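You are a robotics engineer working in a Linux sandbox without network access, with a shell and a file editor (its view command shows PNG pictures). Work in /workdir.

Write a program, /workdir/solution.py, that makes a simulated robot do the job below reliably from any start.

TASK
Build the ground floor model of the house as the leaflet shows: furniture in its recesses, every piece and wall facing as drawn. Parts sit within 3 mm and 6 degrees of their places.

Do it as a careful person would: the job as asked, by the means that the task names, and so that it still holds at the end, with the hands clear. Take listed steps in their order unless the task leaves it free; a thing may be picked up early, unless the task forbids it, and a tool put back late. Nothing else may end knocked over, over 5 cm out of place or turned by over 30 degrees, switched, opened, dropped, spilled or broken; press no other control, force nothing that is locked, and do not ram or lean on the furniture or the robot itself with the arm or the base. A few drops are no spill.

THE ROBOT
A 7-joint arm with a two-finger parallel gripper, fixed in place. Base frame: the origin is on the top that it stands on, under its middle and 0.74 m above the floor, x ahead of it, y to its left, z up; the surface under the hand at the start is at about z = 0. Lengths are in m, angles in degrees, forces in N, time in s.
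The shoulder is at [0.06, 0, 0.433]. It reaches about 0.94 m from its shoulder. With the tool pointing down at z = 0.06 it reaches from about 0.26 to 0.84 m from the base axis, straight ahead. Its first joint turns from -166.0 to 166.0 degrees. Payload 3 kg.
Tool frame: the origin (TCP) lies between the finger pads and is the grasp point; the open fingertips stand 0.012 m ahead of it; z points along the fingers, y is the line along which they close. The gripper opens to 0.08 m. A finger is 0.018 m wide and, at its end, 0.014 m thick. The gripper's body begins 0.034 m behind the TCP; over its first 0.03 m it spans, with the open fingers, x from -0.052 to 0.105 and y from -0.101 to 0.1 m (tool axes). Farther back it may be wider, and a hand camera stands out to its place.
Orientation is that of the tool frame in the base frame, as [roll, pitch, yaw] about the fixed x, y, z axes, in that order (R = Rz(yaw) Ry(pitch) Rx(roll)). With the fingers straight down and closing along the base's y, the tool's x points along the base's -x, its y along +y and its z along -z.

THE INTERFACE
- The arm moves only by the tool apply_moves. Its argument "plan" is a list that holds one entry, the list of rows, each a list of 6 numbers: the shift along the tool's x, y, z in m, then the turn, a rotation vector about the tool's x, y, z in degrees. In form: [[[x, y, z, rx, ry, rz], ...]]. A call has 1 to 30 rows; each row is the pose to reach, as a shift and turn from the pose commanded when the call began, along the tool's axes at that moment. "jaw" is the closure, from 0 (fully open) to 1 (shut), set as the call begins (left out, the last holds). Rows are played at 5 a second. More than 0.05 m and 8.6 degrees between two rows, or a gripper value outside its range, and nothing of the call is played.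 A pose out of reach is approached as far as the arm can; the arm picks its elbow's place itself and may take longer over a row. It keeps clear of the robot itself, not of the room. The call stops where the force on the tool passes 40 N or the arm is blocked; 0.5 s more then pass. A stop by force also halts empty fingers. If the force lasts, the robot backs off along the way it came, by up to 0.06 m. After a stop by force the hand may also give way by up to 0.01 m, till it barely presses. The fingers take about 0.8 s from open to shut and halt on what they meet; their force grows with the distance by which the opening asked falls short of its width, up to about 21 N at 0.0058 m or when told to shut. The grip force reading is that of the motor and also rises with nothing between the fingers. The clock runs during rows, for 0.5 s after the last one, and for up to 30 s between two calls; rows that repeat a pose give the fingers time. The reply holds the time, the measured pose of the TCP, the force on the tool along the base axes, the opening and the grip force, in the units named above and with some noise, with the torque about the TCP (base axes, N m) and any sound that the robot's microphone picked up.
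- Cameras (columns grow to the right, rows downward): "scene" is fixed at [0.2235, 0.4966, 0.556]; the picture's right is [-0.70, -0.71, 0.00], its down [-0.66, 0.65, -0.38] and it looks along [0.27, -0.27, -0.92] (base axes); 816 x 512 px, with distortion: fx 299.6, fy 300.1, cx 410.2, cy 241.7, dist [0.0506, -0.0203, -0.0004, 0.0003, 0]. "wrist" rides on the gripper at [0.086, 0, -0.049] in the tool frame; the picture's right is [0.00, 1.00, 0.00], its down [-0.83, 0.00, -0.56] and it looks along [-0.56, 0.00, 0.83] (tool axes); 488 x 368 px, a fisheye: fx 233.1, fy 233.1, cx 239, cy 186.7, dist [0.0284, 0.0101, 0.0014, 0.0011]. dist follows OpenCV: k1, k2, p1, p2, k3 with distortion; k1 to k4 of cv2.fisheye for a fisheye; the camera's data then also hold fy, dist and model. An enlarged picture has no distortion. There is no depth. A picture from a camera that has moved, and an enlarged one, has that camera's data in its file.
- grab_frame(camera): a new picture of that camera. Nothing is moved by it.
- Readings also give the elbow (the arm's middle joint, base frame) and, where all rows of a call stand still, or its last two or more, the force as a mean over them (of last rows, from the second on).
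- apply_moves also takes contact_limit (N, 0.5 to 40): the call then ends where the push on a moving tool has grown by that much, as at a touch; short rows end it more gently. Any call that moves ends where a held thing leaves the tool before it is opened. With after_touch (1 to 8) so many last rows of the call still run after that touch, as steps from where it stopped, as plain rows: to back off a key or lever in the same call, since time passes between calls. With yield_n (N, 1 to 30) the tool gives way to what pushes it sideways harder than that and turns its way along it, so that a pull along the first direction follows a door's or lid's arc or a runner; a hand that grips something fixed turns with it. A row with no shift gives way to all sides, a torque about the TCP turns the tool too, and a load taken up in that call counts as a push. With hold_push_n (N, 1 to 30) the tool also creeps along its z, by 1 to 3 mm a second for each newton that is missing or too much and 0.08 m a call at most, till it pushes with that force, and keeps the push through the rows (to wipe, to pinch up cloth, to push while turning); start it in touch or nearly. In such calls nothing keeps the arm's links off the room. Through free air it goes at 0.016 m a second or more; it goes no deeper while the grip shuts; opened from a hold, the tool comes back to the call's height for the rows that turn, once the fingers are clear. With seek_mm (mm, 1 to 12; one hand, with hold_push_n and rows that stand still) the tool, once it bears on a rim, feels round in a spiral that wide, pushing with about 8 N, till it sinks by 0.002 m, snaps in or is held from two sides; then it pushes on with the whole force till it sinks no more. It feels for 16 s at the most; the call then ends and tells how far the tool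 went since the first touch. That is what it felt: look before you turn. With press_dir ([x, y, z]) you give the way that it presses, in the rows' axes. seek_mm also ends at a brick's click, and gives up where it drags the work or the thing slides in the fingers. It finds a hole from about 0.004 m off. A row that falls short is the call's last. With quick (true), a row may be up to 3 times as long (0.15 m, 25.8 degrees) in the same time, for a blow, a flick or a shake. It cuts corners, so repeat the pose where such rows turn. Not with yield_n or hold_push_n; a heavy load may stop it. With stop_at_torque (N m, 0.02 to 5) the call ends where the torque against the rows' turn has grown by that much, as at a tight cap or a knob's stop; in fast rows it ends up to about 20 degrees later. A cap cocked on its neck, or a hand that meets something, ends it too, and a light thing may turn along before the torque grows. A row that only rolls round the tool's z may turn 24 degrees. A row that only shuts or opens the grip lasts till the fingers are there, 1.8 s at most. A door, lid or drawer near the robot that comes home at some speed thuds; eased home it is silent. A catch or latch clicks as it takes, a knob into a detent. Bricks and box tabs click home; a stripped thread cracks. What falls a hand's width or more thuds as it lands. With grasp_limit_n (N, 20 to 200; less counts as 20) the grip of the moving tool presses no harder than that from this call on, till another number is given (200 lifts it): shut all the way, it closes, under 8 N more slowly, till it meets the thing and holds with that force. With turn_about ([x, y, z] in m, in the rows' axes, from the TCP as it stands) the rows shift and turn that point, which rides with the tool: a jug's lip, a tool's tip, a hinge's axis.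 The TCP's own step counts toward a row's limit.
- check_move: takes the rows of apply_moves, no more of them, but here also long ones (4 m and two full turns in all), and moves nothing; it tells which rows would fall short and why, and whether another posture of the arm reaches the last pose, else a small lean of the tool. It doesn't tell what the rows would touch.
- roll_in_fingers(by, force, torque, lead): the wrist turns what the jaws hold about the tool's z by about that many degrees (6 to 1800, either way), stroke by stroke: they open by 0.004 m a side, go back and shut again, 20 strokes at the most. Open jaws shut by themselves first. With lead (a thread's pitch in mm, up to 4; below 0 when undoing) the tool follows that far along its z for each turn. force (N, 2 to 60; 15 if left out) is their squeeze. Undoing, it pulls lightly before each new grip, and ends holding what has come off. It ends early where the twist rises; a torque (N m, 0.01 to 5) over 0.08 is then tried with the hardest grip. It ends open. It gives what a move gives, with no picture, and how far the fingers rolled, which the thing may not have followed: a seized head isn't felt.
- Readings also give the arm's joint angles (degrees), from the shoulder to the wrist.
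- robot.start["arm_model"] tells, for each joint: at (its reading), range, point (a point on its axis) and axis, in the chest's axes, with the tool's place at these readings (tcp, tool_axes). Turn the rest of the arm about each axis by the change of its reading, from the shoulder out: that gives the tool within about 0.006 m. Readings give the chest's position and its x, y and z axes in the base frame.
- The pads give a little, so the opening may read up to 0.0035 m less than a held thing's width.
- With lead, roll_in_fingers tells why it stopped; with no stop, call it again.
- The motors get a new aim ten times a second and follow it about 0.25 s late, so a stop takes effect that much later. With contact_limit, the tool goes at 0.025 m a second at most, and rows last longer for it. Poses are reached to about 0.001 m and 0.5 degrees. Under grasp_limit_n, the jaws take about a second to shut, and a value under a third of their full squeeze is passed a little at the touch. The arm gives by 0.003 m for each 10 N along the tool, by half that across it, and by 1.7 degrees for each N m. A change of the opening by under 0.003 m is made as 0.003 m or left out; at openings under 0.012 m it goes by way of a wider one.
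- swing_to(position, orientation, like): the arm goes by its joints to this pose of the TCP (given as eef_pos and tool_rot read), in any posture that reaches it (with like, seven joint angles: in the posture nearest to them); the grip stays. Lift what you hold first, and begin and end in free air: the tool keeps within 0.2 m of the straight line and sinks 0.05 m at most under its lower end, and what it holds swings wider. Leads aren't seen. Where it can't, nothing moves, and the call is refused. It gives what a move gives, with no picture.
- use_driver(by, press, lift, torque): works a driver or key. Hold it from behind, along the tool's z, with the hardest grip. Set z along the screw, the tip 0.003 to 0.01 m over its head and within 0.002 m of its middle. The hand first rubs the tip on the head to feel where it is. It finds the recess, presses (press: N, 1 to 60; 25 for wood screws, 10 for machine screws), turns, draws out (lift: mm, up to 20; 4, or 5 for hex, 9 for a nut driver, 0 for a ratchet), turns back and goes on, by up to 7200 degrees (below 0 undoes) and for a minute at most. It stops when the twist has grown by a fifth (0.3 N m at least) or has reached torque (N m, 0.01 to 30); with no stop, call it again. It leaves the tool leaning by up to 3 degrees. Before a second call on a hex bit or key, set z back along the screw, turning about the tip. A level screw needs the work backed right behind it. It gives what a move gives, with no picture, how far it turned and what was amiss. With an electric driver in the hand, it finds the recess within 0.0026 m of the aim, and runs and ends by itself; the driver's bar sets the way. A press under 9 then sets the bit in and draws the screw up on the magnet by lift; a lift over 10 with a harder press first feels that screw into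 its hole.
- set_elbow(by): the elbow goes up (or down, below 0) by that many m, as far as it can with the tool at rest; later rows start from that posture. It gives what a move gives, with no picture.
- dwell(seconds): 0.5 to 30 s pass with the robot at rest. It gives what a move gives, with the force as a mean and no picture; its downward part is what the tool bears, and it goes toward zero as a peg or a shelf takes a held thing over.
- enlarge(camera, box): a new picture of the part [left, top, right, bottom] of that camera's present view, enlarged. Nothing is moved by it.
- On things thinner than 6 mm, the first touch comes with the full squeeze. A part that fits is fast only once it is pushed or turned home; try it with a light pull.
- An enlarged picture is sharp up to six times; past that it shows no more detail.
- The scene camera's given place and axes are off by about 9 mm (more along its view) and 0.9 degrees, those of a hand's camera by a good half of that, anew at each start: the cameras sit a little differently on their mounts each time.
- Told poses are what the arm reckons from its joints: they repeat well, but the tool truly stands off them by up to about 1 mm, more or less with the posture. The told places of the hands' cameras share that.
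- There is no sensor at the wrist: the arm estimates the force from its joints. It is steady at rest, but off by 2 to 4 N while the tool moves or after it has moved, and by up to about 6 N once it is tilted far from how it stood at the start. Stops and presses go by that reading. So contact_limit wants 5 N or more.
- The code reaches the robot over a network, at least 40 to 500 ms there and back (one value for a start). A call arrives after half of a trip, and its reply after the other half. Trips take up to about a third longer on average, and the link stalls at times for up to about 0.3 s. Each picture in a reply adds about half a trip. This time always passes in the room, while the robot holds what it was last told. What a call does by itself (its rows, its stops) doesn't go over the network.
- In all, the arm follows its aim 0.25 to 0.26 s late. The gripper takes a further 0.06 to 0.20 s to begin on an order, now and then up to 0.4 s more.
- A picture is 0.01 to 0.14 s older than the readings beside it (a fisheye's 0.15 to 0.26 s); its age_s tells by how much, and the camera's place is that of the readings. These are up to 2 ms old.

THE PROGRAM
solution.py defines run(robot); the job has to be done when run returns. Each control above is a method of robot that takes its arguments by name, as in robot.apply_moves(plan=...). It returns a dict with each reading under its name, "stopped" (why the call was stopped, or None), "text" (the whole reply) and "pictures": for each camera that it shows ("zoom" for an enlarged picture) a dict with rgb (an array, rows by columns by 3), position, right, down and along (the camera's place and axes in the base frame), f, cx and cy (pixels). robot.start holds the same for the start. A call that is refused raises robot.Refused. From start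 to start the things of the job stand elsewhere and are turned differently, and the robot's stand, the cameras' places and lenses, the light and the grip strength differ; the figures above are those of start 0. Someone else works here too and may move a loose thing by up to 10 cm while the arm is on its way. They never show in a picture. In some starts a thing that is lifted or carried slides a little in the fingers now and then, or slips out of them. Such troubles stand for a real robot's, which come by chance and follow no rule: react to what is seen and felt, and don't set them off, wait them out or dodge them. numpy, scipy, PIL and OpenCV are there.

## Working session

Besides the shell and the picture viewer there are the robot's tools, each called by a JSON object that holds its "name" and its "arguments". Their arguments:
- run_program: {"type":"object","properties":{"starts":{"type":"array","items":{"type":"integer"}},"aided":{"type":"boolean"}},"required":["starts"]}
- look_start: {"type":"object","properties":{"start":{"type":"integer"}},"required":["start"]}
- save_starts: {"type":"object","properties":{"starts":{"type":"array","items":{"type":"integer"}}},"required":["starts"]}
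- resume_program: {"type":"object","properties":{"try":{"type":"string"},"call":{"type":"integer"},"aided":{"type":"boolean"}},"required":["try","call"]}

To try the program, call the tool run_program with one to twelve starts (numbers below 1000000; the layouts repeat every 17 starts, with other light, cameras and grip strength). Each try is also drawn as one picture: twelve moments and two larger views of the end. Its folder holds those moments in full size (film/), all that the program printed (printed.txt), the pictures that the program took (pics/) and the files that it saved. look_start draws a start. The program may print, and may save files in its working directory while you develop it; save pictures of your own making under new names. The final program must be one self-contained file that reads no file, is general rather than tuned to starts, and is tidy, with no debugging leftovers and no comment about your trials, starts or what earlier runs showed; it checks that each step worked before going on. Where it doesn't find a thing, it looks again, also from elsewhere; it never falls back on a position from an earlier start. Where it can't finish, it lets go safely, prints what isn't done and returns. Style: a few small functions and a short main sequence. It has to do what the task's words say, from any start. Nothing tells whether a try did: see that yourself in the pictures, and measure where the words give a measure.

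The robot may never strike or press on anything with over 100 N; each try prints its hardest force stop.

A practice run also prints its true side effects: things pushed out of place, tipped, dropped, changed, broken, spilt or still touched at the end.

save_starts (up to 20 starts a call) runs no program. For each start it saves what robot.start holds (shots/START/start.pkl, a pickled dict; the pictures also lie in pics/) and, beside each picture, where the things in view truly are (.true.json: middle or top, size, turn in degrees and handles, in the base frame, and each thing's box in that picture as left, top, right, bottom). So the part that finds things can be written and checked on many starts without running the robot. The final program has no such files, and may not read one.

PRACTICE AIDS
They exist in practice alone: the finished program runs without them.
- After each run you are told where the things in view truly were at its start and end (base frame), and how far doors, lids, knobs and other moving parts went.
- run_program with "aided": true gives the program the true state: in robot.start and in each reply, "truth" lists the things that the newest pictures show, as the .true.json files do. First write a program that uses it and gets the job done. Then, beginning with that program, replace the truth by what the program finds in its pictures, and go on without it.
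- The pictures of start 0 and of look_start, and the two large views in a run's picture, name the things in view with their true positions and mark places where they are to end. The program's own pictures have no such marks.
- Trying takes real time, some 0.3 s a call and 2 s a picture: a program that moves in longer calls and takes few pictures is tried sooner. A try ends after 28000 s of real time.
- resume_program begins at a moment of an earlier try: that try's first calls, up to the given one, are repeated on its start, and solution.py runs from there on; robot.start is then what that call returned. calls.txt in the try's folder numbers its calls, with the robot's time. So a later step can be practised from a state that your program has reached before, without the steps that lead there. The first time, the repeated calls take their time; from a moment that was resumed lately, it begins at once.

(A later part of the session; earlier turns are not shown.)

```bash
cd /workdir && cat src/80_placing.py src/90_main.py
```

```text
# ---------------------------------------------------------------- taking and placing

def close_up(bench, name, *poses):
    """A picture, from where the hand is, of the part in these poses."""
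    shape = SHAPES[name]
    return bench.arm.picture(apply(np.array(poses) @ shape.hull[0], CUBE * (1 + 0.03 / shape.size)).reshape(-1, 3))


def approach(bench, name):
    """Brings the hand, opened as wide as is safe, before the part and measures its pose once more."""
    shape, grip, T, views = SHAPES[name], bench.plan.grip, bench.poses[name], bench.views.pop(name)
    way = frame(np.outer(np.linspace(0, 1, 8), bench.plan.way_in)) @ T @ grip.entry
    openings = np.minimum(grip.opening + np.array([0.01, 0.005, 0]), 0.08)
    obstacles = np.r_[bench.obstacles(name)[1:], T @ shape.boxes]
    gaps = [clearance(hands_at(way, [opening] * len(way)), obstacles, 0.004).min() for opening in openings]
    bench.arm.grip(openings[(gaps > np.max(gaps) - 1e-5).argmax()])
    if not bench.travel(way[-1]):
        raise Trouble('there is no way to it')
    view, blocks = close_up(bench, name, T), bench.blocks(name)
    seen, quality = fit(shape, T, [view], blocks, (14, 10, 7, 5, 3, 2), (2, 2, 2, 2, 2, 2))
    due, found = apply(np.array([T, seen]), grip.middle[None])[:, 0] - view.eye
    in_view = len(view.edges(shape, T, blocks)[0]) > 0.15 * len(shape.edges)
    if in_view and (quality < 0.25 or norm(np.cross(unit(due), found)) > 0.004):
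        raise Trouble('it has moved')
    bench.poses[name] = fit(shape, T, [view, *views], blocks, (7, 5, 3, 2), (1, 1, 1, 1, 1, 1))[0]


def lift(bench):
    """Lifts the held part clear; if it does not come free, sets it back. A leaning wall would jam in its slot."""
    arm, way, T = bench.arm, bench.plan.way_up, bench.arm.pose @ bench.hold
    lean = np.degrees(np.arctan2(T[2, 1], T[2, 2]))
    if 'wall' in bench.held and 3 < abs(lean) < 15:
        arm.move(T @ turned('x', -lean) @ inv(bench.hold), step=0.004, contact_limit=8)
    start = arm.pose
    arm.move([raised(start, 0.011 if 'wall' in bench.held else 0.003), frame(way) @ start], step=0.008)
    if arm.opening < SHUT:
        raise Trouble('the hand is empty')
    if arm.pose[2, 3] < start[2, 3] + way[2] / 2:
        arm.move(start, step=0.005, contact_limit=6)
        bench.held = None


def take(bench, name):
    """Grips the part as planned and lifts it."""
    approach(bench, name)
    arm, grip, before, opening = bench.arm, bench.plan.grip, bench.arm.pose, bench.arm.opening
    arm.move(bench.poses[name] @ grip.entry, step=0.005, contact_limit=8)
    off = inv(bench.poses[name] @ grip.entry) @ arm.pose
    if norm(off[:3, 3]) < 0.003:
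        arm.grip(0)
        bench.taken.add(name)
        if abs(arm.opening - grip.width) < 0.0045:
            bench.held, bench.hold = name, inv(grip.pose @ frame(off[:3, 3] * [1, 0, 1], turn_of(off) * [0, 1, 0]))
            lift(bench)
    if not bench.held:
        arm.grip(opening)
        arm.move(before, step=0.008)
        raise Trouble('it could not be picked up')


def fit_held(bench, view):
    """Measures how the part sits in the fingers, where it may have slid."""
    arm, shape = bench.arm, SHAPES[bench.held]
    how = [view], bench.blocks(bench.held), (14, 10, 7, 5, 3, 2, 2)
    give = np.r_[1, 1, 1, np.where(abs(bench.hold[1, :3]) > 0.7, 1, 0.3)]
    T, quality = fit(shape, arm.pose @ bench.hold, *how, give)
    if quality < 0.62:
        pivots = turned('y', [-24, -16, -10, -5, 0, 5, 10, 16, 24])
        slides = combined(frame(grid([-5, 0, 5], [0], [0, 5, 10, 15]) * MM), pivots)
        slid = best_fit(shape, arm.pose @ slides @ bench.hold, *how, 3 * give)
        T, quality = slid if slid[1] > quality + 0.06 else (T, quality)
    if quality > 0.3:
        bench.hold = inv(arm.pose) @ T
    elif bench.plan.final:
        raise Trouble('it has slid in the fingers')


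def sight(bench):
    """Measures, in one picture, the held part and, if it is to go into the house, the base."""
    if bench.arm.opening < SHUT:
        raise Trouble('the hand is empty')
    view = close_up(bench, bench.held, bench.arm.pose @ bench.hold, bench.poses['base'] @ bench.plan.goal)
    fit_held(bench, view)
    if bench.plan.final:
        shape, blocks = bench.house() if bench.held in RACKS['cross board'] else (SHAPES['base'], bench.blocks('base'))
        T = level(bench.poses['base'])
        T, quality = fit(shape, T, [view], blocks, (10, 7, 5, 3, 2, 2), (3, 3, 0.1, 0.02, 0.02, 1))
        if quality < 0.3:
            raise Trouble('the base has moved')
        bench.move_base(T)


def over_goal(bench, height, lean=0):
    """The tool's pose that has the held part this high over its goal, with one end lowered by this angle."""
    return raised(bench.poses['base'] @ bench.plan.goal @ turned('y', lean), height) @ inv(bench.hold)


def come_down(bench, goal):
    if not bench.arm.move(goal, step=0.005, contact_limit=7):
        raise Trouble('it met something on the way down')


def steer(bench, goal, point):
    """Comes down to this pose, again if need be, till that point of the held part is right over its mark."""
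    arm, tip = bench.arm, apply(bench.hold, point)
    come_down(bench, raised(goal, 0.002))
    for allowed in (0.3, 0.35, 0.4, 0.5):
        way = frame(apply(goal, tip) - apply(arm.pose, tip))
        arm.move([raised(way @ arm.pose, 0.003), way @ arm.pose])
        if norm((apply(goal, tip) - apply(arm.pose, tip))[:2]) < allowed * MM:
            return


def push_home(bench, aside, depth):
    """Lowers the held part into its place, aiming this far to the side of it."""
    steer(bench, aside @ over_goal(bench, depth + 0.002), np.zeros(3))
    bench.arm.move(raised(bench.arm.pose, -depth - 0.004), step=0.0015, contact_limit=6)


def slide_home(bench, aside, end):
    """Dips one end of a long wall into the groove, slides it to the groove's end and lets the groove guide the rest."""
    arm, outward = bench.arm, end * bench.poses['base'][:3, 0]
    steer(bench, frame(-0.002 * outward) @ aside @ over_goal(bench, 0.012, LEAN * end), np.array([0.113 * end, 0, 0]))
    if arm.move(raised(arm.pose, -0.0055), step=0.0015, contact_limit=6):
        arm.move(frame(0.0032 * outward) @ arm.pose, step=0.001)
        straight = raised(arm.pose @ bench.hold @ turned('y', -LEAN * end), -0.003) @ inv(bench.hold)
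        arm.move([straight, raised(straight, -0.0055)], step=0.0015, contact_limit=6)


def insert(bench):
    """Lowers the held part till it is seated; where it stays on the rim, again a little to the side."""
    arm, name, base = bench.arm, bench.held, bench.poses['base']
    depth = 0.028 if name in RACKS['cross board'] else SHAPES['base'].size[2] - PLACES[name][2, 3]
    end = np.sign((inv(bench.hold) @ CAMERA)[0, 3]) * (name in RACKS['long board'])
    for x, y in ((0, 0), (1, 0), (-1, 0), (0, 1), (0, -1), (1, 1), (-1, -1), (1, -1), (-1, 1), (2, 0), (-2, 0)):
        come_down(bench, over_goal(bench, depth + 0.005 + 0.003 * abs(end), LEAN * end))
        sight(bench)
        if SHAPES['base'].gap(base, bench.poses['base']) > 0.008:
            raise Trouble('the base has moved')
        aside = frame((bench.poses['base'] @ bench.plan.goal)[:3, :2] @ [x, y] * 0.9 * MM)
        if end:
            slide_home(bench, aside, end)
        else:
            push_home(bench, aside, depth)
        if arm.pose[2, 3] < over_goal(bench, min(0.7 * depth, 0.0033))[2, 3]:
            return
        arm.move(raised(arm.pose, 0.008), step=0.004)
    raise Trouble('it does not go in')


def set_down(bench):
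    """Lowers the held part till it bears on the table."""
    if bench.arm.move(over_goal(bench, 0.015), step=0.005, contact_limit=7):
        sight(bench)
        if bench.arm.move([over_goal(bench, 0.006), over_goal(bench, -0.015)], step=0.0015, contact_limit=6):
            bench.voids.append(frame(bench.arm.pose[:3, 3]) @ boxes((-80, 80) * 3))
            raise Trouble('there is no table under it')


def put(bench):
    """Brings the held part to its goal, lets go and draws back."""
    arm, plan = bench.arm, bench.plan
    if not bench.travel(over_goal(bench, HOVER)):
        raise Trouble('there is no way to its place')
    sight(bench)
    (insert if plan.final else set_down)(bench)
    if arm.opening < SHUT:
        raise Trouble('the hand is empty')
    bench.fallen.discard(bench.held)
    bench.poses[bench.held], bench.held = bench.poses['base'] @ plan.goal, None
    arm.grip(max(plan.grip.opening, arm.opening + 0.007))
    arm.move([frame(plan.way_out * share) @ arm.pose for share in (0.1, 0.2, 0.3, 0.4, 0.7, 1)])


def is_seated(bench, name, views):
    """Whether these pictures show the part in its place; if so, it counts as placed."""
    shape, T = SHAPES[name], bench.poses[name]
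    bench.placed.discard(name)
    if norm(T[:3, 3] - (bench.poses['base'] @ PLACES[name])[:3, 3]) > 0.02:
        return False
    base = bench.poses['base']
    base = fit(SHAPES['base'], base, views, bench.blocks('base'), (7, 5, 3, 2, 2), (3, 3, 0.5, 0.1, 0.1, 1))[0]
    guesses = [T] + [raised(T, 0.0035) @ turned('y', lean) for lean in (-2, 2) if 'wall' in name]
    T, quality = best_fit(shape, guesses, views, bench.blocks(name), (10, 7, 5, 3, 2, 2), (2, 2, 2, 2, 2, 2))
    off, corners = inv(twins(name, base @ PLACES[name])) @ T, apply(shape.hull[0], CUBE)
    off = off[norm(turn_of(off), axis=1).argmin()]
    rise = (apply(off, corners) - corners)[:, 2].max() * ('wall' in name)
    if quality > 0.3 and max(norm(off[:3, 3]), rise) < 0.0026 and norm(turn_of(off)) < 4:
        bench.poses[name] = bench.poses['base'] @ PLACES[name]
        bench.views.pop(name, None)
        bench.placed.add(name)
        bench.fallen.discard(name)
    return name in bench.placed


# ---------------------------------------------------------------- the job

def locate(bench, name):
    """Makes sure that there are close pictures of the part, wherever it now is. A wall may have gone with its board."""
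    if name in bench.poses and name not in bench.views:
        place = apply(bench.poses[name], SHAPES[name].middle)
        if not inspect(bench, name) and (name in bench.taken or 'wall' not in name):
            find_again(bench, name, place)
    if name not in bench.views:
        survey(bench)
    if name not in bench.views and not (name in bench.poses and inspect(bench, name)):
        bench.taken.add(name)
        bench.fallen.add(name)
        bench.tries[name] += 2
        raise Trouble('it is not to be found')


def review(bench):
    """Looks the house over; a part that does not show in its place no longer counts as placed."""
    for last in (False, True):
        views, (shape, blocks) = [], bench.house()
        for steepness in (85, 65):
            views.append(bench.look(apply(bench.poses['base'], 0.03 * UP), 0.15, 0.3, None, steepness, unlike=views))
        guesses = bench.poses['base'] @ frame(grid(*[[0, -0.006, 0.006]] * 2, [0]))
        T, quality = best_fit(shape, guesses, views, blocks, (14, 10, 7, 5, 3, 2), (5, 5, 0.5, 0.1, 0.1, 2))
        if quality > 0.6 or last:
            break
        find_base(bench)
    bench.move_base(T)
    for name in sorted(bench.placed):
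        is_seated(bench, name, views)


def empty_hand(bench):
    """After a step that did not work: sets the held part on the table or, if it has slipped out, finds it."""
    arm, name = bench.arm, bench.held
    if arm.opening > SHUT:
        arm.move(raised(arm.pose, max(0, 0.1 - (arm.pose @ bench.hold)[2, 3])), step=0.008)
        plan_to_park(bench)
        put(bench)
    else:
        print(f'{name}: it has slipped out of the fingers')
        bench.held = None
        bench.fallen.add(name)
        find_again(bench, name, arm.pose[:3, 3])


def check(bench, name):
    """Makes sure that the part just let go of is seated; a raised end of a wall shows only from the side."""
    views = [close_up(bench, name, bench.poses[name])]
    if 'wall' in name:
        views.append(bench.look(apply(bench.poses[name], SHAPES[name].middle), 0.14, 0.28, None, 50, name))
    if not is_seated(bench, name, views):
        raise Trouble('it is not seated')


def carry(bench, name):
    """Moves the part as planned, and notes a grip that did not work, unless the part merely slipped out."""
    try:
        take(bench, name)
        put(bench)
        if bench.plan.final:
            check(bench, name)
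    except Trouble:
        if bench.arm.opening > SHUT or not bench.held:
            bench.failed[name].append(bench.plan.grip.pose)
        raise


def make_room(bench, name):
    """Stands the nearest loose part somewhere else."""
    hull = (bench.poses[name] @ SHAPES[name].hull)[None]
    gap, other = min([(clearance(hull, bench.poses[other] @ SHAPES[other].hull, 0.1)[0], other)
                      for other in missing(bench) if other != name and other in bench.poses], default=(1, None))
    if gap < 0.07:
        locate(bench, other)
        goals = parking_places(bench, other, RESTS[0])
        bench.plan = best_plan(bench, other, bench.poses[other], grips_of(other), goals)
    if not bench.plan.grip:
        raise Trouble('there is no way to take hold of it')
    carry(bench, other)


def install(bench, name):
    """One go at the part: it ends in its place, or where it can be taken better."""
    locate(bench, name)
    if is_seated(bench, name, bench.views[name]):
        return
    bench.plan = plan_for(bench, name)
    if not bench.plan.grip:
        del bench.views[name]
        return make_room(bench, name)
    carry(bench, name)


def missing(bench):
    return [name for name in PLACES if name not in bench.placed]


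def build(bench):
    """Puts the parts in, in the leaflet's order. The house is looked over after any mishap, and at the end."""
    doubt = False
    while todo := missing(bench):
        name = bench.held or todo[0]
        if bench.tries[name] > 12:
            raise Trouble(f'the {name} could not be put in')
        try:
            if bench.held:
                empty_hand(bench)
                doubt = True
            else:
                install(bench, name)
            if doubt and not bench.fallen or not missing(bench):
                review(bench)
                doubt = False
        except (Trouble, bench.arm.robot.Refused) as why:
            print(f'{name}: {why}')
        bench.tries[name] += 1


def let_go(arm):
    """Lowers what the hand holds till it bears on something, opens the hand and draws back."""
    arm.move(raised(arm.pose, -arm.pose[2, 3]), step=0.005, contact_limit=6)
    arm.grip(arm.opening + 0.01)
    arm.move(arm.pose @ frame((0, 0, -0.08)), step=0.01)


def run(robot):
    bench = Bench(robot)
    try:
        build(bench)
    except Trouble as why:
        print(f'Stopped: {why}')
        if bench.held:
            let_go(bench.arm)
    print('Not in place: ' + ', '.join(missing(bench)) if missing(bench) else 'The ground floor is built.')
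```

```bash
cd /workdir && cat src/40_arm.py src/50_bench.py src/60_finding.py; sed -n 38,70p src/20_things.py
```

```text
# ---------------------------------------------------------------- the arm

def reading(reply):
    T = frame(reply['eef_pos'])
    T[:3, :3] = Rotation.from_euler('xyz', reply['tool_rot'], degrees=True).as_matrix()
    return T


class Arm:
    """Kinematics, clearance and moves. `pose` is the tool's pose, `load` the boxes of what it holds."""

    def __init__(self, robot):
        model = robot.start['arm_model']
        self.robot, self.rest, self.trim, self.lens = robot, reading(robot.start), np.eye(4), Lens()
        self.at, (self.least, self.most) = np.array(model['at']), np.array(model['range']).T
        self.points, self.axes = np.add(model['point'], robot.start['chest position']), unit(np.array(model['axis']))
        self.note(robot.start)

    def note(self, reply):
        self.reply, self.pose, self.joints = reply, reading(reply) @ self.trim, np.array(reply['joint angles'])
        self.opening = reply['grip_width']

    def links(self, joints):
        """Tool poses and the points and axes of the joints, for rows of joint angles."""
        T, points, axes = np.tile(np.eye(4), (len(joints), 1, 1)), [], []
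        for point, axis, angle in zip(self.points, self.axes, (joints - self.at).T):
            points.append(T[:, :3, :3] @ point + T[:, :3, 3])
            axes.append(T[:, :3, :3] @ axis)
            T = T @ frame(point, np.outer(angle, axis)) @ frame(-point)
        return T @ self.rest, np.stack(points, 1), np.stack(axes, 1)

    def solve(self, goals, seed=None):
        """Joint angles for these tool poses, elbow up, and how many degrees they keep from their limits."""
        if seed is None:
            seed = np.tile([0.0, 20, 0, 110, 0, 50, 0], (len(goals), 1))
            seed[:, 0] = np.degrees(np.arctan2(*(goals[:, :2, 3] - 0.2 * goals[:, :2, 2] - SHOULDER[:2]).T[::-1]))
            seed[:, 6] = (turn_of(inv(self.links(seed)[0]) @ goals)[:, 2] + 225) % 360 - 225
        joints = np.array(np.broadcast_to(seed, (len(goals), 7)))
        for round_ in range(24):
            T, points, axes = self.links(joints)
            miss = np.c_[goals[:, :3, 3] - T[:, :3, 3], 0.3 * np.radians(turn_of(goals @ inv(T)))]
            J = np.concatenate([np.cross(axes, T[:, None, :3, 3] - points), 0.3 * axes], 2)
            wish = np.radians(joints * [0, 0, -0.3, 0, 0, 0, 0]) * (round_ < 16)
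            left = miss - np.einsum('nj,njk->nk', wish, J)
            push = np.linalg.solve(np.swapaxes(J, 1, 2) @ J + 2e-4 * np.eye(6), left[..., None])
            step = np.degrees(wish + (J @ push)[..., 0])
            joints += step / np.maximum(1, abs(step).max(1, keepdims=True) / 25)
            joints[:, :6] = np.clip(joints[:, :6], self.least[:6], self.most[:6])
        spare = np.minimum(joints - self.least, self.most - joints) - [0, 0, 0, 24, 0, 0, 0] * (joints < 90)
        return joints, np.where(norm(miss, axis=1) < 0.5 * MM, spare.min(1), -99)

    def limbs(self, joints):
        """Boxes round the wrist and the forearm."""
        _, points, axes = self.links(joints)
        forearm = points[:, 4] - points[:, 3]
        B = np.stack([frame(points[:, 5]), frame(points[:, 4] - forearm * 0.6)], 1)
        B[:, 0, :3, :3] = np.stack([0.056 * axes[:, 6], 0.1 * axes[:, 5], 0.056 * np.cross(axes[:, 5], axes[:, 6])], 2)
        B[:, 1, :3, :3] = np.stack([0.4 * forearm, 0.08 * axes[:, 3], 0.07 * unit(np.cross(forearm, axes[:, 3]))], 2)
        return B

    def move(self, goals, step=0.04, **options):
        """Takes the tool through these poses in rows of `step`; tells whether it got there unstopped."""
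        path = [self.pose]
        for goal in np.reshape(goals, (-1, 4, 4)):
            way = inv(path[-1]) @ goal
            count = int(max(norm(way[:3, 3]) / step, norm(turn_of(way)) / min(8, 400 * step))) + 1
            path += list(between(path[-1], goal, np.arange(1, count + 1) / count))
        path += path[-1:] * 3
        for first in range(0, len(path) - 1, 30):
            rows = inv(path[first]) @ np.array(path[first + 1:first + 31])
            self.note(self.robot.apply_moves(plan=[np.c_[rows[:, :3, 3], turn_of(rows)].tolist()], **options))
            if self.reply['stopped'] or 'stopped in row' in self.reply['text']:
                if 'left the tool' in self.reply['text']:
                    self.grip(0)
                return False
        return norm(self.pose[:3, 3] - path[-1][:3, 3]) < 0.005

    def grip(self, opening):
        jaw = float(np.clip(1 - opening / 0.08, 0, 1))
        self.note(self.robot.apply_moves(plan=[[[0.0] * 6] * 6], jaw=jaw))

    def settle_elbow(self, joints):
        """The arm picks its own posture on the way; brings it back to the planned one."""
        if abs(self.joints - joints).max() > 12:
            try:
                self.note(self.robot.swing_to(position=self.reply['eef_pos'], orientation=self.reply['tool_rot'],
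                                              like=joints.tolist()))
                self.note(self.robot.dwell(seconds=0.5))
            except self.robot.Refused:
                pass

    def picture(self, points):
        """An enlarged picture of the hand camera that takes in these points."""
        wrist = self.robot.start['pictures']['wrist']
        Y = apply(inv(self.pose @ CAMERA @ self.lens.mount), points)
        angle = np.arctan2(norm(Y[:, :2], axis=1), Y[:, 2])[:, None]
        u = unit(Y[:, :2]) * angle * (1 + wrist['dist'][0] * angle ** 2) * wrist['f'] + [wrist['cx'], wrist['cy']]
        size = np.array(wrist['rgb'].shape[1::-1])
        low = np.clip(u.min(0), 0, size - 60)
        high = np.clip(u.max(0), low + 60, size)
        zoom = self.robot.enlarge(camera='wrist', box=[int(v) for v in (*low, *high)])['pictures']['zoom']
        view = View(zoom, self.lens, self.opening)
        self.pose = view.told @ inv(CAMERA)
        self.trim = inv(reading(self.reply)) @ self.pose
        return view


# ---------------------------------------------------------------- the bench

class Bench:
    """The arm and what it knows of the things round it.

    `held` is the part in the hand and `hold` its pose in the tool frame; `placed` are the parts in the house;
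    `views` are close pictures of parts that have not been touched since; `fallen` are parts that have slipped out;
    `failed` are, for each part, the grips with which a step did not work; `voids` are boxes where no table was felt.
    """

    def __init__(self, robot):
        self.arm, self.poses, self.views, self.tries = Arm(robot), {}, {}, collections.Counter()
        self.taken, self.placed, self.fallen, self.failed = set(), set(), set(), collections.defaultdict(list)
        self.held, self.hold, self.plan, self.voids = None, None, None, []

    def forget(self, name):
        self.poses.pop(name, None)
        self.views.pop(name, None)
        self.placed.discard(name)

    def known(self, *but):
        return [(SHAPES[name], T) for name, T in self.poses.items() if name not in (*but, self.held)]

    def blocks(self, *but):
        """Boxes of all that can hide a thing, but for the named things."""
        found = [STAND] + [T @ shape.boxes for shape, T in self.known(*but)]
        if self.held and self.held not in but:
            found.append(padded(self.arm.pose @ self.hold @ SHAPES[self.held].boxes, 0.0025))
        return np.concatenate(found)

    def house(self):
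        """The shape of the base with the walls that are in it, and the boxes of all else."""
        walls = tuple(name for name in PLACES if name in self.placed and 'wall' in name)
        return house(walls), self.blocks('base', *walls)

    def obstacles(self, *but):
        """Boxes of all that is to be kept clear of, but for the named things and the held one."""
        found = [TABLE_TOP, STAND]
        for name, T in self.poses.items():
            if name == 'leaflet':
                found += [T @ BEHIND_LEAFLET, level(T) @ ROOM_WALL]
            elif name not in (*but, self.held):
                found.append(T @ (SHAPES[name].hull if name == 'base' or 'wall' in name else SHAPES[name].boxes))
        return np.concatenate(found)

    def move_base(self, T):
        shift = T @ inv(self.poses.get('base', T))
        self.poses.update({name: shift @ self.poses[name] for name in self.placed & set(self.poses)}, base=T)

    def gaps(self, joints):
        """How far each piece of the arm and the hand, and the load, keep from everything at these joint angles."""
        hand = boxes(*HAND, *fingers(self.arm.opening))
        if self.held:
            hand = np.concatenate([hand, self.hold @ SHAPES[self.held].hull])
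        pieces = np.concatenate([self.arm.links(joints)[0][:, None] @ hand, self.arm.limbs(joints)], 1)
        return clearance(pieces.reshape(-1, 1, 4, 4), self.obstacles()).reshape(len(joints), -1)

    def route(self, joints):
        """A clear way to these joint angles: straight in the joints, else higher up, else by detours."""
        arm = self.arm
        ends = np.array([arm.joints, joints])
        tools, end_gaps = arm.links(ends)[0], self.gaps(ends).min(0)
        for attempt, margin in enumerate(np.linspace(0.022, 0.005, 120)):
            shifts = RANDOM.uniform(-0.13, 0.13, (2, 3)) * (attempt > 3)
            shifts[:, 2] = np.maximum((0, 0.17, 0.24, 0.34 * (attempt > 16))[attempt % 4] - tools[:, 2, 3], 0)
            over, spare = arm.solve(frame(shifts) @ tools, ends)
            stops = [ends[0], *over, ends[1]]
            way = np.vstack([np.linspace(a, b, int(abs(b - a).max() / 3.5) + 2)[1:] for a, b in zip(stops, stops[1:])
                             if abs(b - a).max() > 0.5] + [ends[1:]])
            if spare.min() > -1 and (self.gaps(way) >= np.minimum(margin, end_gaps - 0.002)).all():
                return way
        return None

    def travel(self, goal):
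        """Takes the tool to this pose by a clear way; tells whether there is one."""
        joints, spare = self.arm.solve(goal[None])
        way = self.route(joints[0]) if spare[0] > 0 else None
        if way is None:
            return False
        if not self.arm.move([*self.arm.links(way)[0][:-1], goal], step=0.048):
            raise Trouble('the arm was stopped on its way')
        if self.gaps(joints).min() > 0.029:
            self.arm.settle_elbow(joints[0])
        return True

    def look(self, target, radius, distance, heading=None, steepness=60, at=None, unlike=()):
        """A picture of a ball round the target, from about this distance, heading and angle above the table.

        It avoids views in which the thing `at` is hidden or, if a wall, edge on, and those like the views `unlike`.
        """
        headings, slopes, lengths, aims, rolls = grid(
            np.arange(-180, 180, 15), np.arange(40, 91, 10), [1, 1.3, 1.7], [0, -18, 18], [0, -45, 45]).T
        eyes = frame(target) @ turned('z', headings + 90) @ turned('x', 90 + slopes)
        eyes = eyes @ frame(np.outer(lengths, [0, 0, -distance]))
        goals = eyes @ turned('z', rolls) @ turned('x', aims) @ inv(CAMERA)
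        cost = abs(slopes - steepness) * 1.5 + 60 * (lengths - 1) + abs(aims) / 2 + abs(rolls) / 2
        if heading is not None:
            cost += abs((headings - heading + 180) % 360 - 180)
        if at and 'wall' in at:
            cost += 300 * np.maximum(0, 0.5 - abs(eyes[:, :3, 2] @ self.poses[at][:3, 1]))
        for view in unlike:
            cost += 500 * np.maximum(0, eyes[:, :3, 2] @ unit(target - view.eye) - 0.5) ** 2
        for batch in np.array_split(np.argsort(cost), 6):
            joints, spare = self.arm.solve(goals[batch])
            cost[batch] += abs(joints - self.arm.joints).max(1) / 8 + abs(joints[:, 4]) / 4
            batch = batch[(spare > 5) & (self.gaps(joints).min(1) > 0.025)]
            if at:
                points, others = apply(self.poses[at], SHAPES[at].corners), self.blocks(at)
                cost[batch] += [150 * hidden(points, eye, others).mean() for eye in eyes[batch, :3, 3]]
            for i in batch[np.argsort(cost[batch])][:8]:
                if self.travel(goals[i]):
                    return self.arm.picture(target + radius * np.r_[eyes[i, :3, :2].T, -eyes[i, :3, :2].T])
        raise Trouble('there is no place to look from')


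# ---------------------------------------------------------------- finding things

def spots(step):
    """Places on the table within the arm's reach."""
    places = grid(np.arange(-0.4, 1, step), np.arange(-0.9, 0.9, step), [0])
    reach = norm(places[:, :2] - SHOULDER[:2], axis=1)
    return places[(reach > 0.1) & (reach < 0.92)]


def bearing_of(place):
    return np.degrees(np.arctan2(*(place - SHOULDER)[1::-1]))


def overlook(bench, reach, bearing):
    """A picture from high up of the table round this place; places near the robot are seen from outside."""
    place = apply(turned('z', bearing), np.array([reach, 0, 0])) + SHOULDER * [1, 1, 0]
    return bench.look(place, 0.27, 0.5, bearing + 180 * (reach < 0.4), 60 if reach > 0.6 else 70)


def find_large(shape, views, known, lean=0):
    """The pose of a large thing that stands flat on the table, or None."""
    poses = combined(frame(spots(0.025)), turned('z', np.arange(0, 360, 10)), turned('x', lean))
    poses, scores = search(shape, poses, views, known, (13, 13, 0, 0, 0, 5))
    blocks, readings = np.concatenate([STAND] + [T @ other.boxes for other, T in known]), [(0, None)]
    for pose, score, shifts in zip(poses, scores, (np.arange(-0.04, 0.041, 0.008), [0], [0], [0])):
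        for guess in pose @ frame(grid(shifts, [0], [0])):
            T, quality = fit(shape, guess, views, blocks, (7, 5, 3, 2, 2), (10, 10, 2, 1, 0.3, 3))
            edges_found = quality * sum(len(view.edges(shape, T, blocks)[0]) for view in views)
            readings.append((score * edges_found * (quality > 0.35), T))
    return max(readings, key=lambda reading: reading[0])[1]


def find_base(bench):
    first = bearing_of(bench.poses['base'][:3, 3]) if 'base' in bench.poses else 35
    for turn in (0, -30, 30, -70, 70, -110):
        view = overlook(bench, 0.45, first + turn)
        T = find_large(bench.house()[0], [view], [])
        if T is not None:
            return bench.move_base(T)
    raise Trouble('the base is not to be seen')


def calibrate(bench, wide_views):
    """Finds the camera's true seat and colour cast, and the base's exact pose, from all round the base."""
    (shape, blocks), lens, T = bench.house(), bench.arm.lens, bench.poses['base']
    top, bearing = apply(T, shape.faces[abs(shape.faces[:, 2] - 0.018) < 1e-4]), bearing_of(T[:3, 3])
    near = [bench.look(top.mean(0), 0.15, 0.28, bearing + turn, steepness)
            for turn, steepness in ((180, 70), (-90, 50), (0, 85), (90, 60))]
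    views = near + [view for view in wide_views if view.sees(top).mean() > 0.7]
    for reaches in ((30, 20, 12, 7, 5, 3, 2), (7, 5, 3, 2, 2), (3, 2, 2)):
        guesses = T @ frame(grid(*[[0, -0.008, 0.008][:3 if reaches[0] > 10 else 1]] * 2, [0]))
        sightings = np.array([best_fit(shape, guesses, [view], blocks, reaches)[0] for view in views])
        T, misfit = lens.calibrate(views, sightings)
    if misfit > 3:
        raise Trouble('the pictures of the base do not agree')
    bench.move_base(T)
    tones = [view.tones(view.pixels(top[view.sees(top, bench.blocks('base')), None]))[:, 0] for view in near]
    lens.cast = np.median(np.vstack(tones), 0)


def find_fixtures(bench, views):
    """Finds the leaflet and the boards, and with these the walls in their holders."""
    known = [(SHAPES[name], bench.poses[name]) for name in ('base', *bench.placed) if name in bench.poses]
    for name in ('leaflet', *RACKS):
        walls = tuple(wall for wall in RACKS.get(name, ()) if wall not in bench.taken)
        shape = rack(name, walls) if walls else SHAPES[name]
        T = find_large(shape, views, known, -27 if name == 'leaflet' else 0)
        T = bench.poses.get(name) if T is None else T
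        if T is None:
            raise Trouble(f'the {name} is not to be seen')
        known.append((shape, T))
        bench.poses.update({wall: T @ frame((0, RACKS[name][wall] * MM, 0.008)) for wall in walls}, **{name: T})


def settler(bench, name):
    """A function that lets poses of the part down on the table, a board or the base; if it fell, on any thing."""
    shape, cell = SHAPES[name], 0.002
    feet = np.r_[shape.corners[(shape.corners @ sphere(40).T).argmax(0)], shape.edges[::len(shape.edges) // 12]]
    flats = np.concatenate([bench.poses[flat] @ boxes(SHAPES[flat].blocks[0][1:]) for flat in (*RACKS, 'base')])
    layers = [(np.unique(feet, axis=0), flats)]
    if name in bench.fallen:
        rim = shape.edges[np.unique(shape.edges // 0.012, axis=0, return_index=True)[1]]
        layers.append((rim, bench.blocks(name, 'leaflet')[len(STAND):]))
    grounds = np.zeros((len(layers), 1000, 1000), 'f4')
    for ground, (_, blocks) in zip(grounds, layers):
        for corners in sorted(apply(blocks, CUBE), key=lambda corners: corners[:, 2].max()):
            cv2.fillConvexPoly(ground, cv2.convexHull(np.int32(corners[:, :2] / cell + 500)), corners[:, 2].max())

    @in_batches(5000)
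    def settle(poses):
        lifts = []
        for ground, (feet, _) in zip(grounds, layers):
            points = apply(np.float32(poses), np.float32(feet))
            x, y = np.clip(points[..., :2] / cell + 500, 0, 999).astype(np.int16).T
            lifts.append((ground[y, x].T - points[..., 2]).max(1))
        higher = lifts[-1] > lifts[0] + 0.003
        poses = np.r_[poses, poses[higher]]
        poses[:, 2, 3] += np.r_[lifts[0], lifts[-1][higher]]
        return poses
    return settle


def attitudes(name):
    """The ways in which the part may be turned when it is at rest."""
    if 'wall' in name:
        leans = turned('y', [0, -22, 22]), turned('x', [0, 45, 90, -45, -90])
        return combined(turned('z', np.arange(0, 360, 10)), *leans)
    return combined(turned('z', np.arange(0, 360, 20)), RESTS)


def twins(name, T):
    """The poses in which the part looks just as it does in this one."""
    return T @ turned('z', [0, 180] if name in SYMMETRIC else [0])


def recognise(bench, name, views):
    """How the part lies near its last pose: the pose, its score and the score of the next best reading."""
    shape, T, blocks = SHAPES[name], bench.poses[name], bench.blocks(name)
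    turns = np.r_[frame(turn=[turn_of(T), *Rotation.random(800, 0).as_rotvec(degrees=True)]), attitudes(name)]
    places = apply(T, shape.middle) + grid(*[np.arange(-2, 3) * 0.007] * 2, [0])
    poses = combined(frame(places), turns, frame(-shape.middle))
    found = search(shape, poses, views, bench.known(name), (4, 4, 0, 8, 8, 8), settler(bench, name), 40)[0]
    flips = combined(turned('z', [0, 90, 180, 270]), RESTS)
    flips = flips[abs(abs(flips[:, :3, :3]) @ shape.size - shape.size).max(1) < 0.006]
    any_way_up = 'wall' not in name or name in bench.fallen

    def judged(guesses):
        fits = [fit(shape, guess, views, blocks)[0] for guess in guesses]
        return [(pose, evidence(shape, pose, views, blocks) * (any_way_up or pose[2, 2] > -0.7)) for pose in fits]
    readings = judged([T, *found[:5]])
    readings += judged(max(readings, key=lambda r: r[1])[0] @ frame(shape.middle) @ flips @ frame(-shape.middle))
    best, score = max(readings, key=lambda r: r[1])
    alike = twins(name, best)
    rival = max([other for pose, other in readings if shape.gap(alike, pose).min() > 0.008], default=0)
    return alike[shape.gap(alike, T).argmin()], score, rival


def inspect(bench, name):
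    """Looks at the part from several sides till it is plain how it lies; tells whether it is there at all."""
    shape, views = SHAPES[name], []
    radius = norm(shape.size) / 2 + 0.025
    for least, enough in ((0, 1), (0.17, 0.4), (0.21, 0.29), (0.22, 0.29), (0.22, 0.22)):
        middle = apply(bench.poses[name], shape.middle)
        views.append(bench.look(middle, radius, max(0.2, 2 * radius), None, 55, name, views))
        if least:
            bench.poses[name], score, rival = recognise(bench, name, views)
            if score < least:
                bench.forget(name)
                return False
            if score > enough and rival < 0.92 * score:
                break
    bench.views[name] = views
    return True


def find_part(bench, name, views, places):
    """Searches those of the places where the pictures show edges of no known thing; tells whether the part is found."""
    shape, known, busy = SHAPES[name], bench.known(name), np.zeros(len(places))
    for view in views:
        clues, covered = view.clues(known)
        edginess = (clues[:8].sum(0) / 255 + 3 / 255 * ('wall' in name) * clues[8 + shape.tints[0]]) * ~covered
        edginess, u = cv2.blur(edginess, (21, 21)), np.float32(view.pixels(places + [0, 0, 0.02]))
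        busy = np.maximum(busy, cv2.remap(edginess, u[None], None, cv2.INTER_NEAREST)[0])
    free = clearance(frame(places + [0, 0, 0.015])[:, None] @ boxes((-1, 1) * 3), STAND) > 0.005
    leaflet = apply(inv(bench.poses['leaflet']), places)
    places = places[(busy > 0.45) & free & ((leaflet[:, 1] < 0) | (abs(leaflet[:, 0]) > 0.25))]
    for _ in range(3):
        poses = combined(frame(places), attitudes(name), frame(-shape.middle))
        if len(poses):
            bench.poses[name] = search(shape, poses, views, known, (6, 6, 0, 6, 6, 10), settler(bench, name))[0][0]
            places = places[norm((places - apply(bench.poses[name], shape.middle))[:, :2], axis=1) > 0.025]
            if inspect(bench, name):
                return True
    return False


def round_the_kit(bench, margin):
    """Places within this margin of the base and the boards."""
    places = spots(0.012)
    outside = [abs(apply(inv(bench.poses[name]), places)) - SHAPES[name].size / 2 for name in ('base', *RACKS)]
    return places[np.max(outside, 2).min(0) < margin]


def find_again(bench, name, place):
    """Searches round the place where the part was; tells whether it is found."""
    views, places, place = [], spots(0.012), place * [1, 1, 0]
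    bench.forget(name)
    for _ in range(2):
        views.append(bench.look(place, 0.17, 0.36, None, 65, unlike=views))
    return find_part(bench, name, views, places[norm((places - place)[:, :2], axis=1) < 0.15])


def survey(bench):
    """Finds the base, the fixtures and the parts that are not accounted for."""
    find_base(bench)
    bearing = bearing_of(bench.poses['base'][:3, 3]) + RANDOM.uniform(-4, 4)
    stations = (0.45, 10), (0.67, -30), (0.67, 0), (0.67, 30), (0.3, 55), (0.3, 0), (0.3, -55)
    views = [overlook(bench, reach, bearing + turn) for reach, turn in stations]
    find_fixtures(bench, views)
    calibrate(bench, views)
    find_fixtures(bench, views)
    missing = [name for name in SEARCH_ORDER if name not in bench.poses]
    further = (0.55, 45), (0.5, 20), (0.5, -20), (0.55, -45), (0.3, -25), (0.3, 25), (0.3, 85)
    for margin, stations in ((0.13, ()), (0.25, further)):
        views += [overlook(bench, reach, bearing + turn) for reach, turn in stations if missing]
        missing = [name for name in missing if not find_part(bench, name, views, round_the_kit(bench, margin))]


        for colour, *span in SHAPES[name].blocks:
            if name in RACKS['long board'] or span[1] - span[0] > 10:
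                corners = apply(PLACES[name] @ boxes(span)[0], CUBE) / MM
                blocks.append((colour, *np.c_[corners.min(0), corners.max(0)].round(3).ravel()))
    return Shape(3, *blocks)


# Log brightness, log red/green and log green/blue, each against those of the base's wood.
PAINT = {'base': (0, 0, 0), 'board': (0.1, -0.07, -0.05), 'paper': (0.3, -0.15, -0.23), 'beige': (-0.23, -0.04, -0.09),
         'teak': (-0.5, 0.27, 0.17), 'rug': (-0.85, 0.13, -0.42), 'pane': (-0.25, -0.12, -0.17),
         'cream': (-0.22, -0.04, -0.08), 'steel': (-0.3, -0.12, -0.26), 'grey': (-0.44, -0.14, -0.27),
         'yellow': (-0.05, -0.04, 0.31), 'white': (0.1, -0.12, -0.21), 'red': (-0.45, 0.38, -0.07),
         'green': (-0.4, -0.33, 0.02), 'purple': (-0.6, 0.11, -0.45), 'blue': (-0.4, -0.33, -0.45)}
# How the tone of an upright face differs from its paint, and what is added to that on a face that is turned up.
SIDE_LIGHT, TOP_LIGHT = np.array([-0.15, 0.05, 0.04]), np.array([0.4, -0.09, -0.09])
# Scales a difference of tones by how much light and shade change it.
SHADE = np.float32([[1.8, 0, 0], [4.5, 9, 0], [1.5, -3.5, 6]])
SHAPES = {
    'base': Shape(3, ('base', -122, 122, -95, 95, 0, 18), *[hollow(0, y, 228, 7.2, 11, 18) for y in (76.1, -8, -76.1)],
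                  hollow(66.1, 53.1, 49.6, 29.6, 14, 18), hollow(18.1, 58.1, 21.6, 19.6, 14, 18),
                  hollow(-48, 33.2, 63.6, 39.6, 14, 18), hollow(79, -42, 27.6, 55.6, 14, 18),
                  hollow(-48, -58, 69.6, 21.6, 14, 18)),
    'sofa': Shape(1.5, ('beige', -24, 24, -14, 14, 0, 3), ('beige', -18, 18, -14, 6, 3, 15.7),
                  ('beige', -24, 24, 6, 14, 3, 32.2), *both('beige', 18, 24, -14, 6, 3, 24), rounding=2),
    'table': Shape(1.5, ('rug', -31, 31, -19, 19, 0, 3), ('teak', -28, 28, -15, 15, 24.5, 29.2),
                   *both('teak', 21.8, 25.2, 9.4, 12.6, 3, 24.5), *both('teak', 21.8, 25.2, -12.6, -9.4, 3, 24.5)),
    'cabinet': Shape(1.5, ('teak', -10, 10, -9, 9, 0, 3.1), ('teak', -7.9, 7.9, -6.4, 6.4, 3.1, 57.4),
                     ('pane', -5.6, 5.6, -6.4, -6.3, 7, 28.7), ('pane', -5.6, 5.6, -6.4, -6.3, 32.3, 53.9)),
    'kitchen': Shape(1.5, ('cream', -34, 34, -10, 10, 0, 3), ('cream', -34, 34, -10, 9, 3, 29.7),
                     ('teak', -34, 34, -10, 10, 29.7, 32.7), ('steel', -6, 18, -6.5, 6.5, 32.6, 32.7),
                     ('steel', -33.9, -13, 8.9, 9, 3.3, 29.7)),
    'staircase': Shape(1.5, ('grey', -13, 13, -27, 27, 0, 3),
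                       *[('grey', -13, 13, 9 * k - 27, 9 * k - 18, 3, 11.1 + 8.1 * k) for k in range(6)], rounding=0.5),
```

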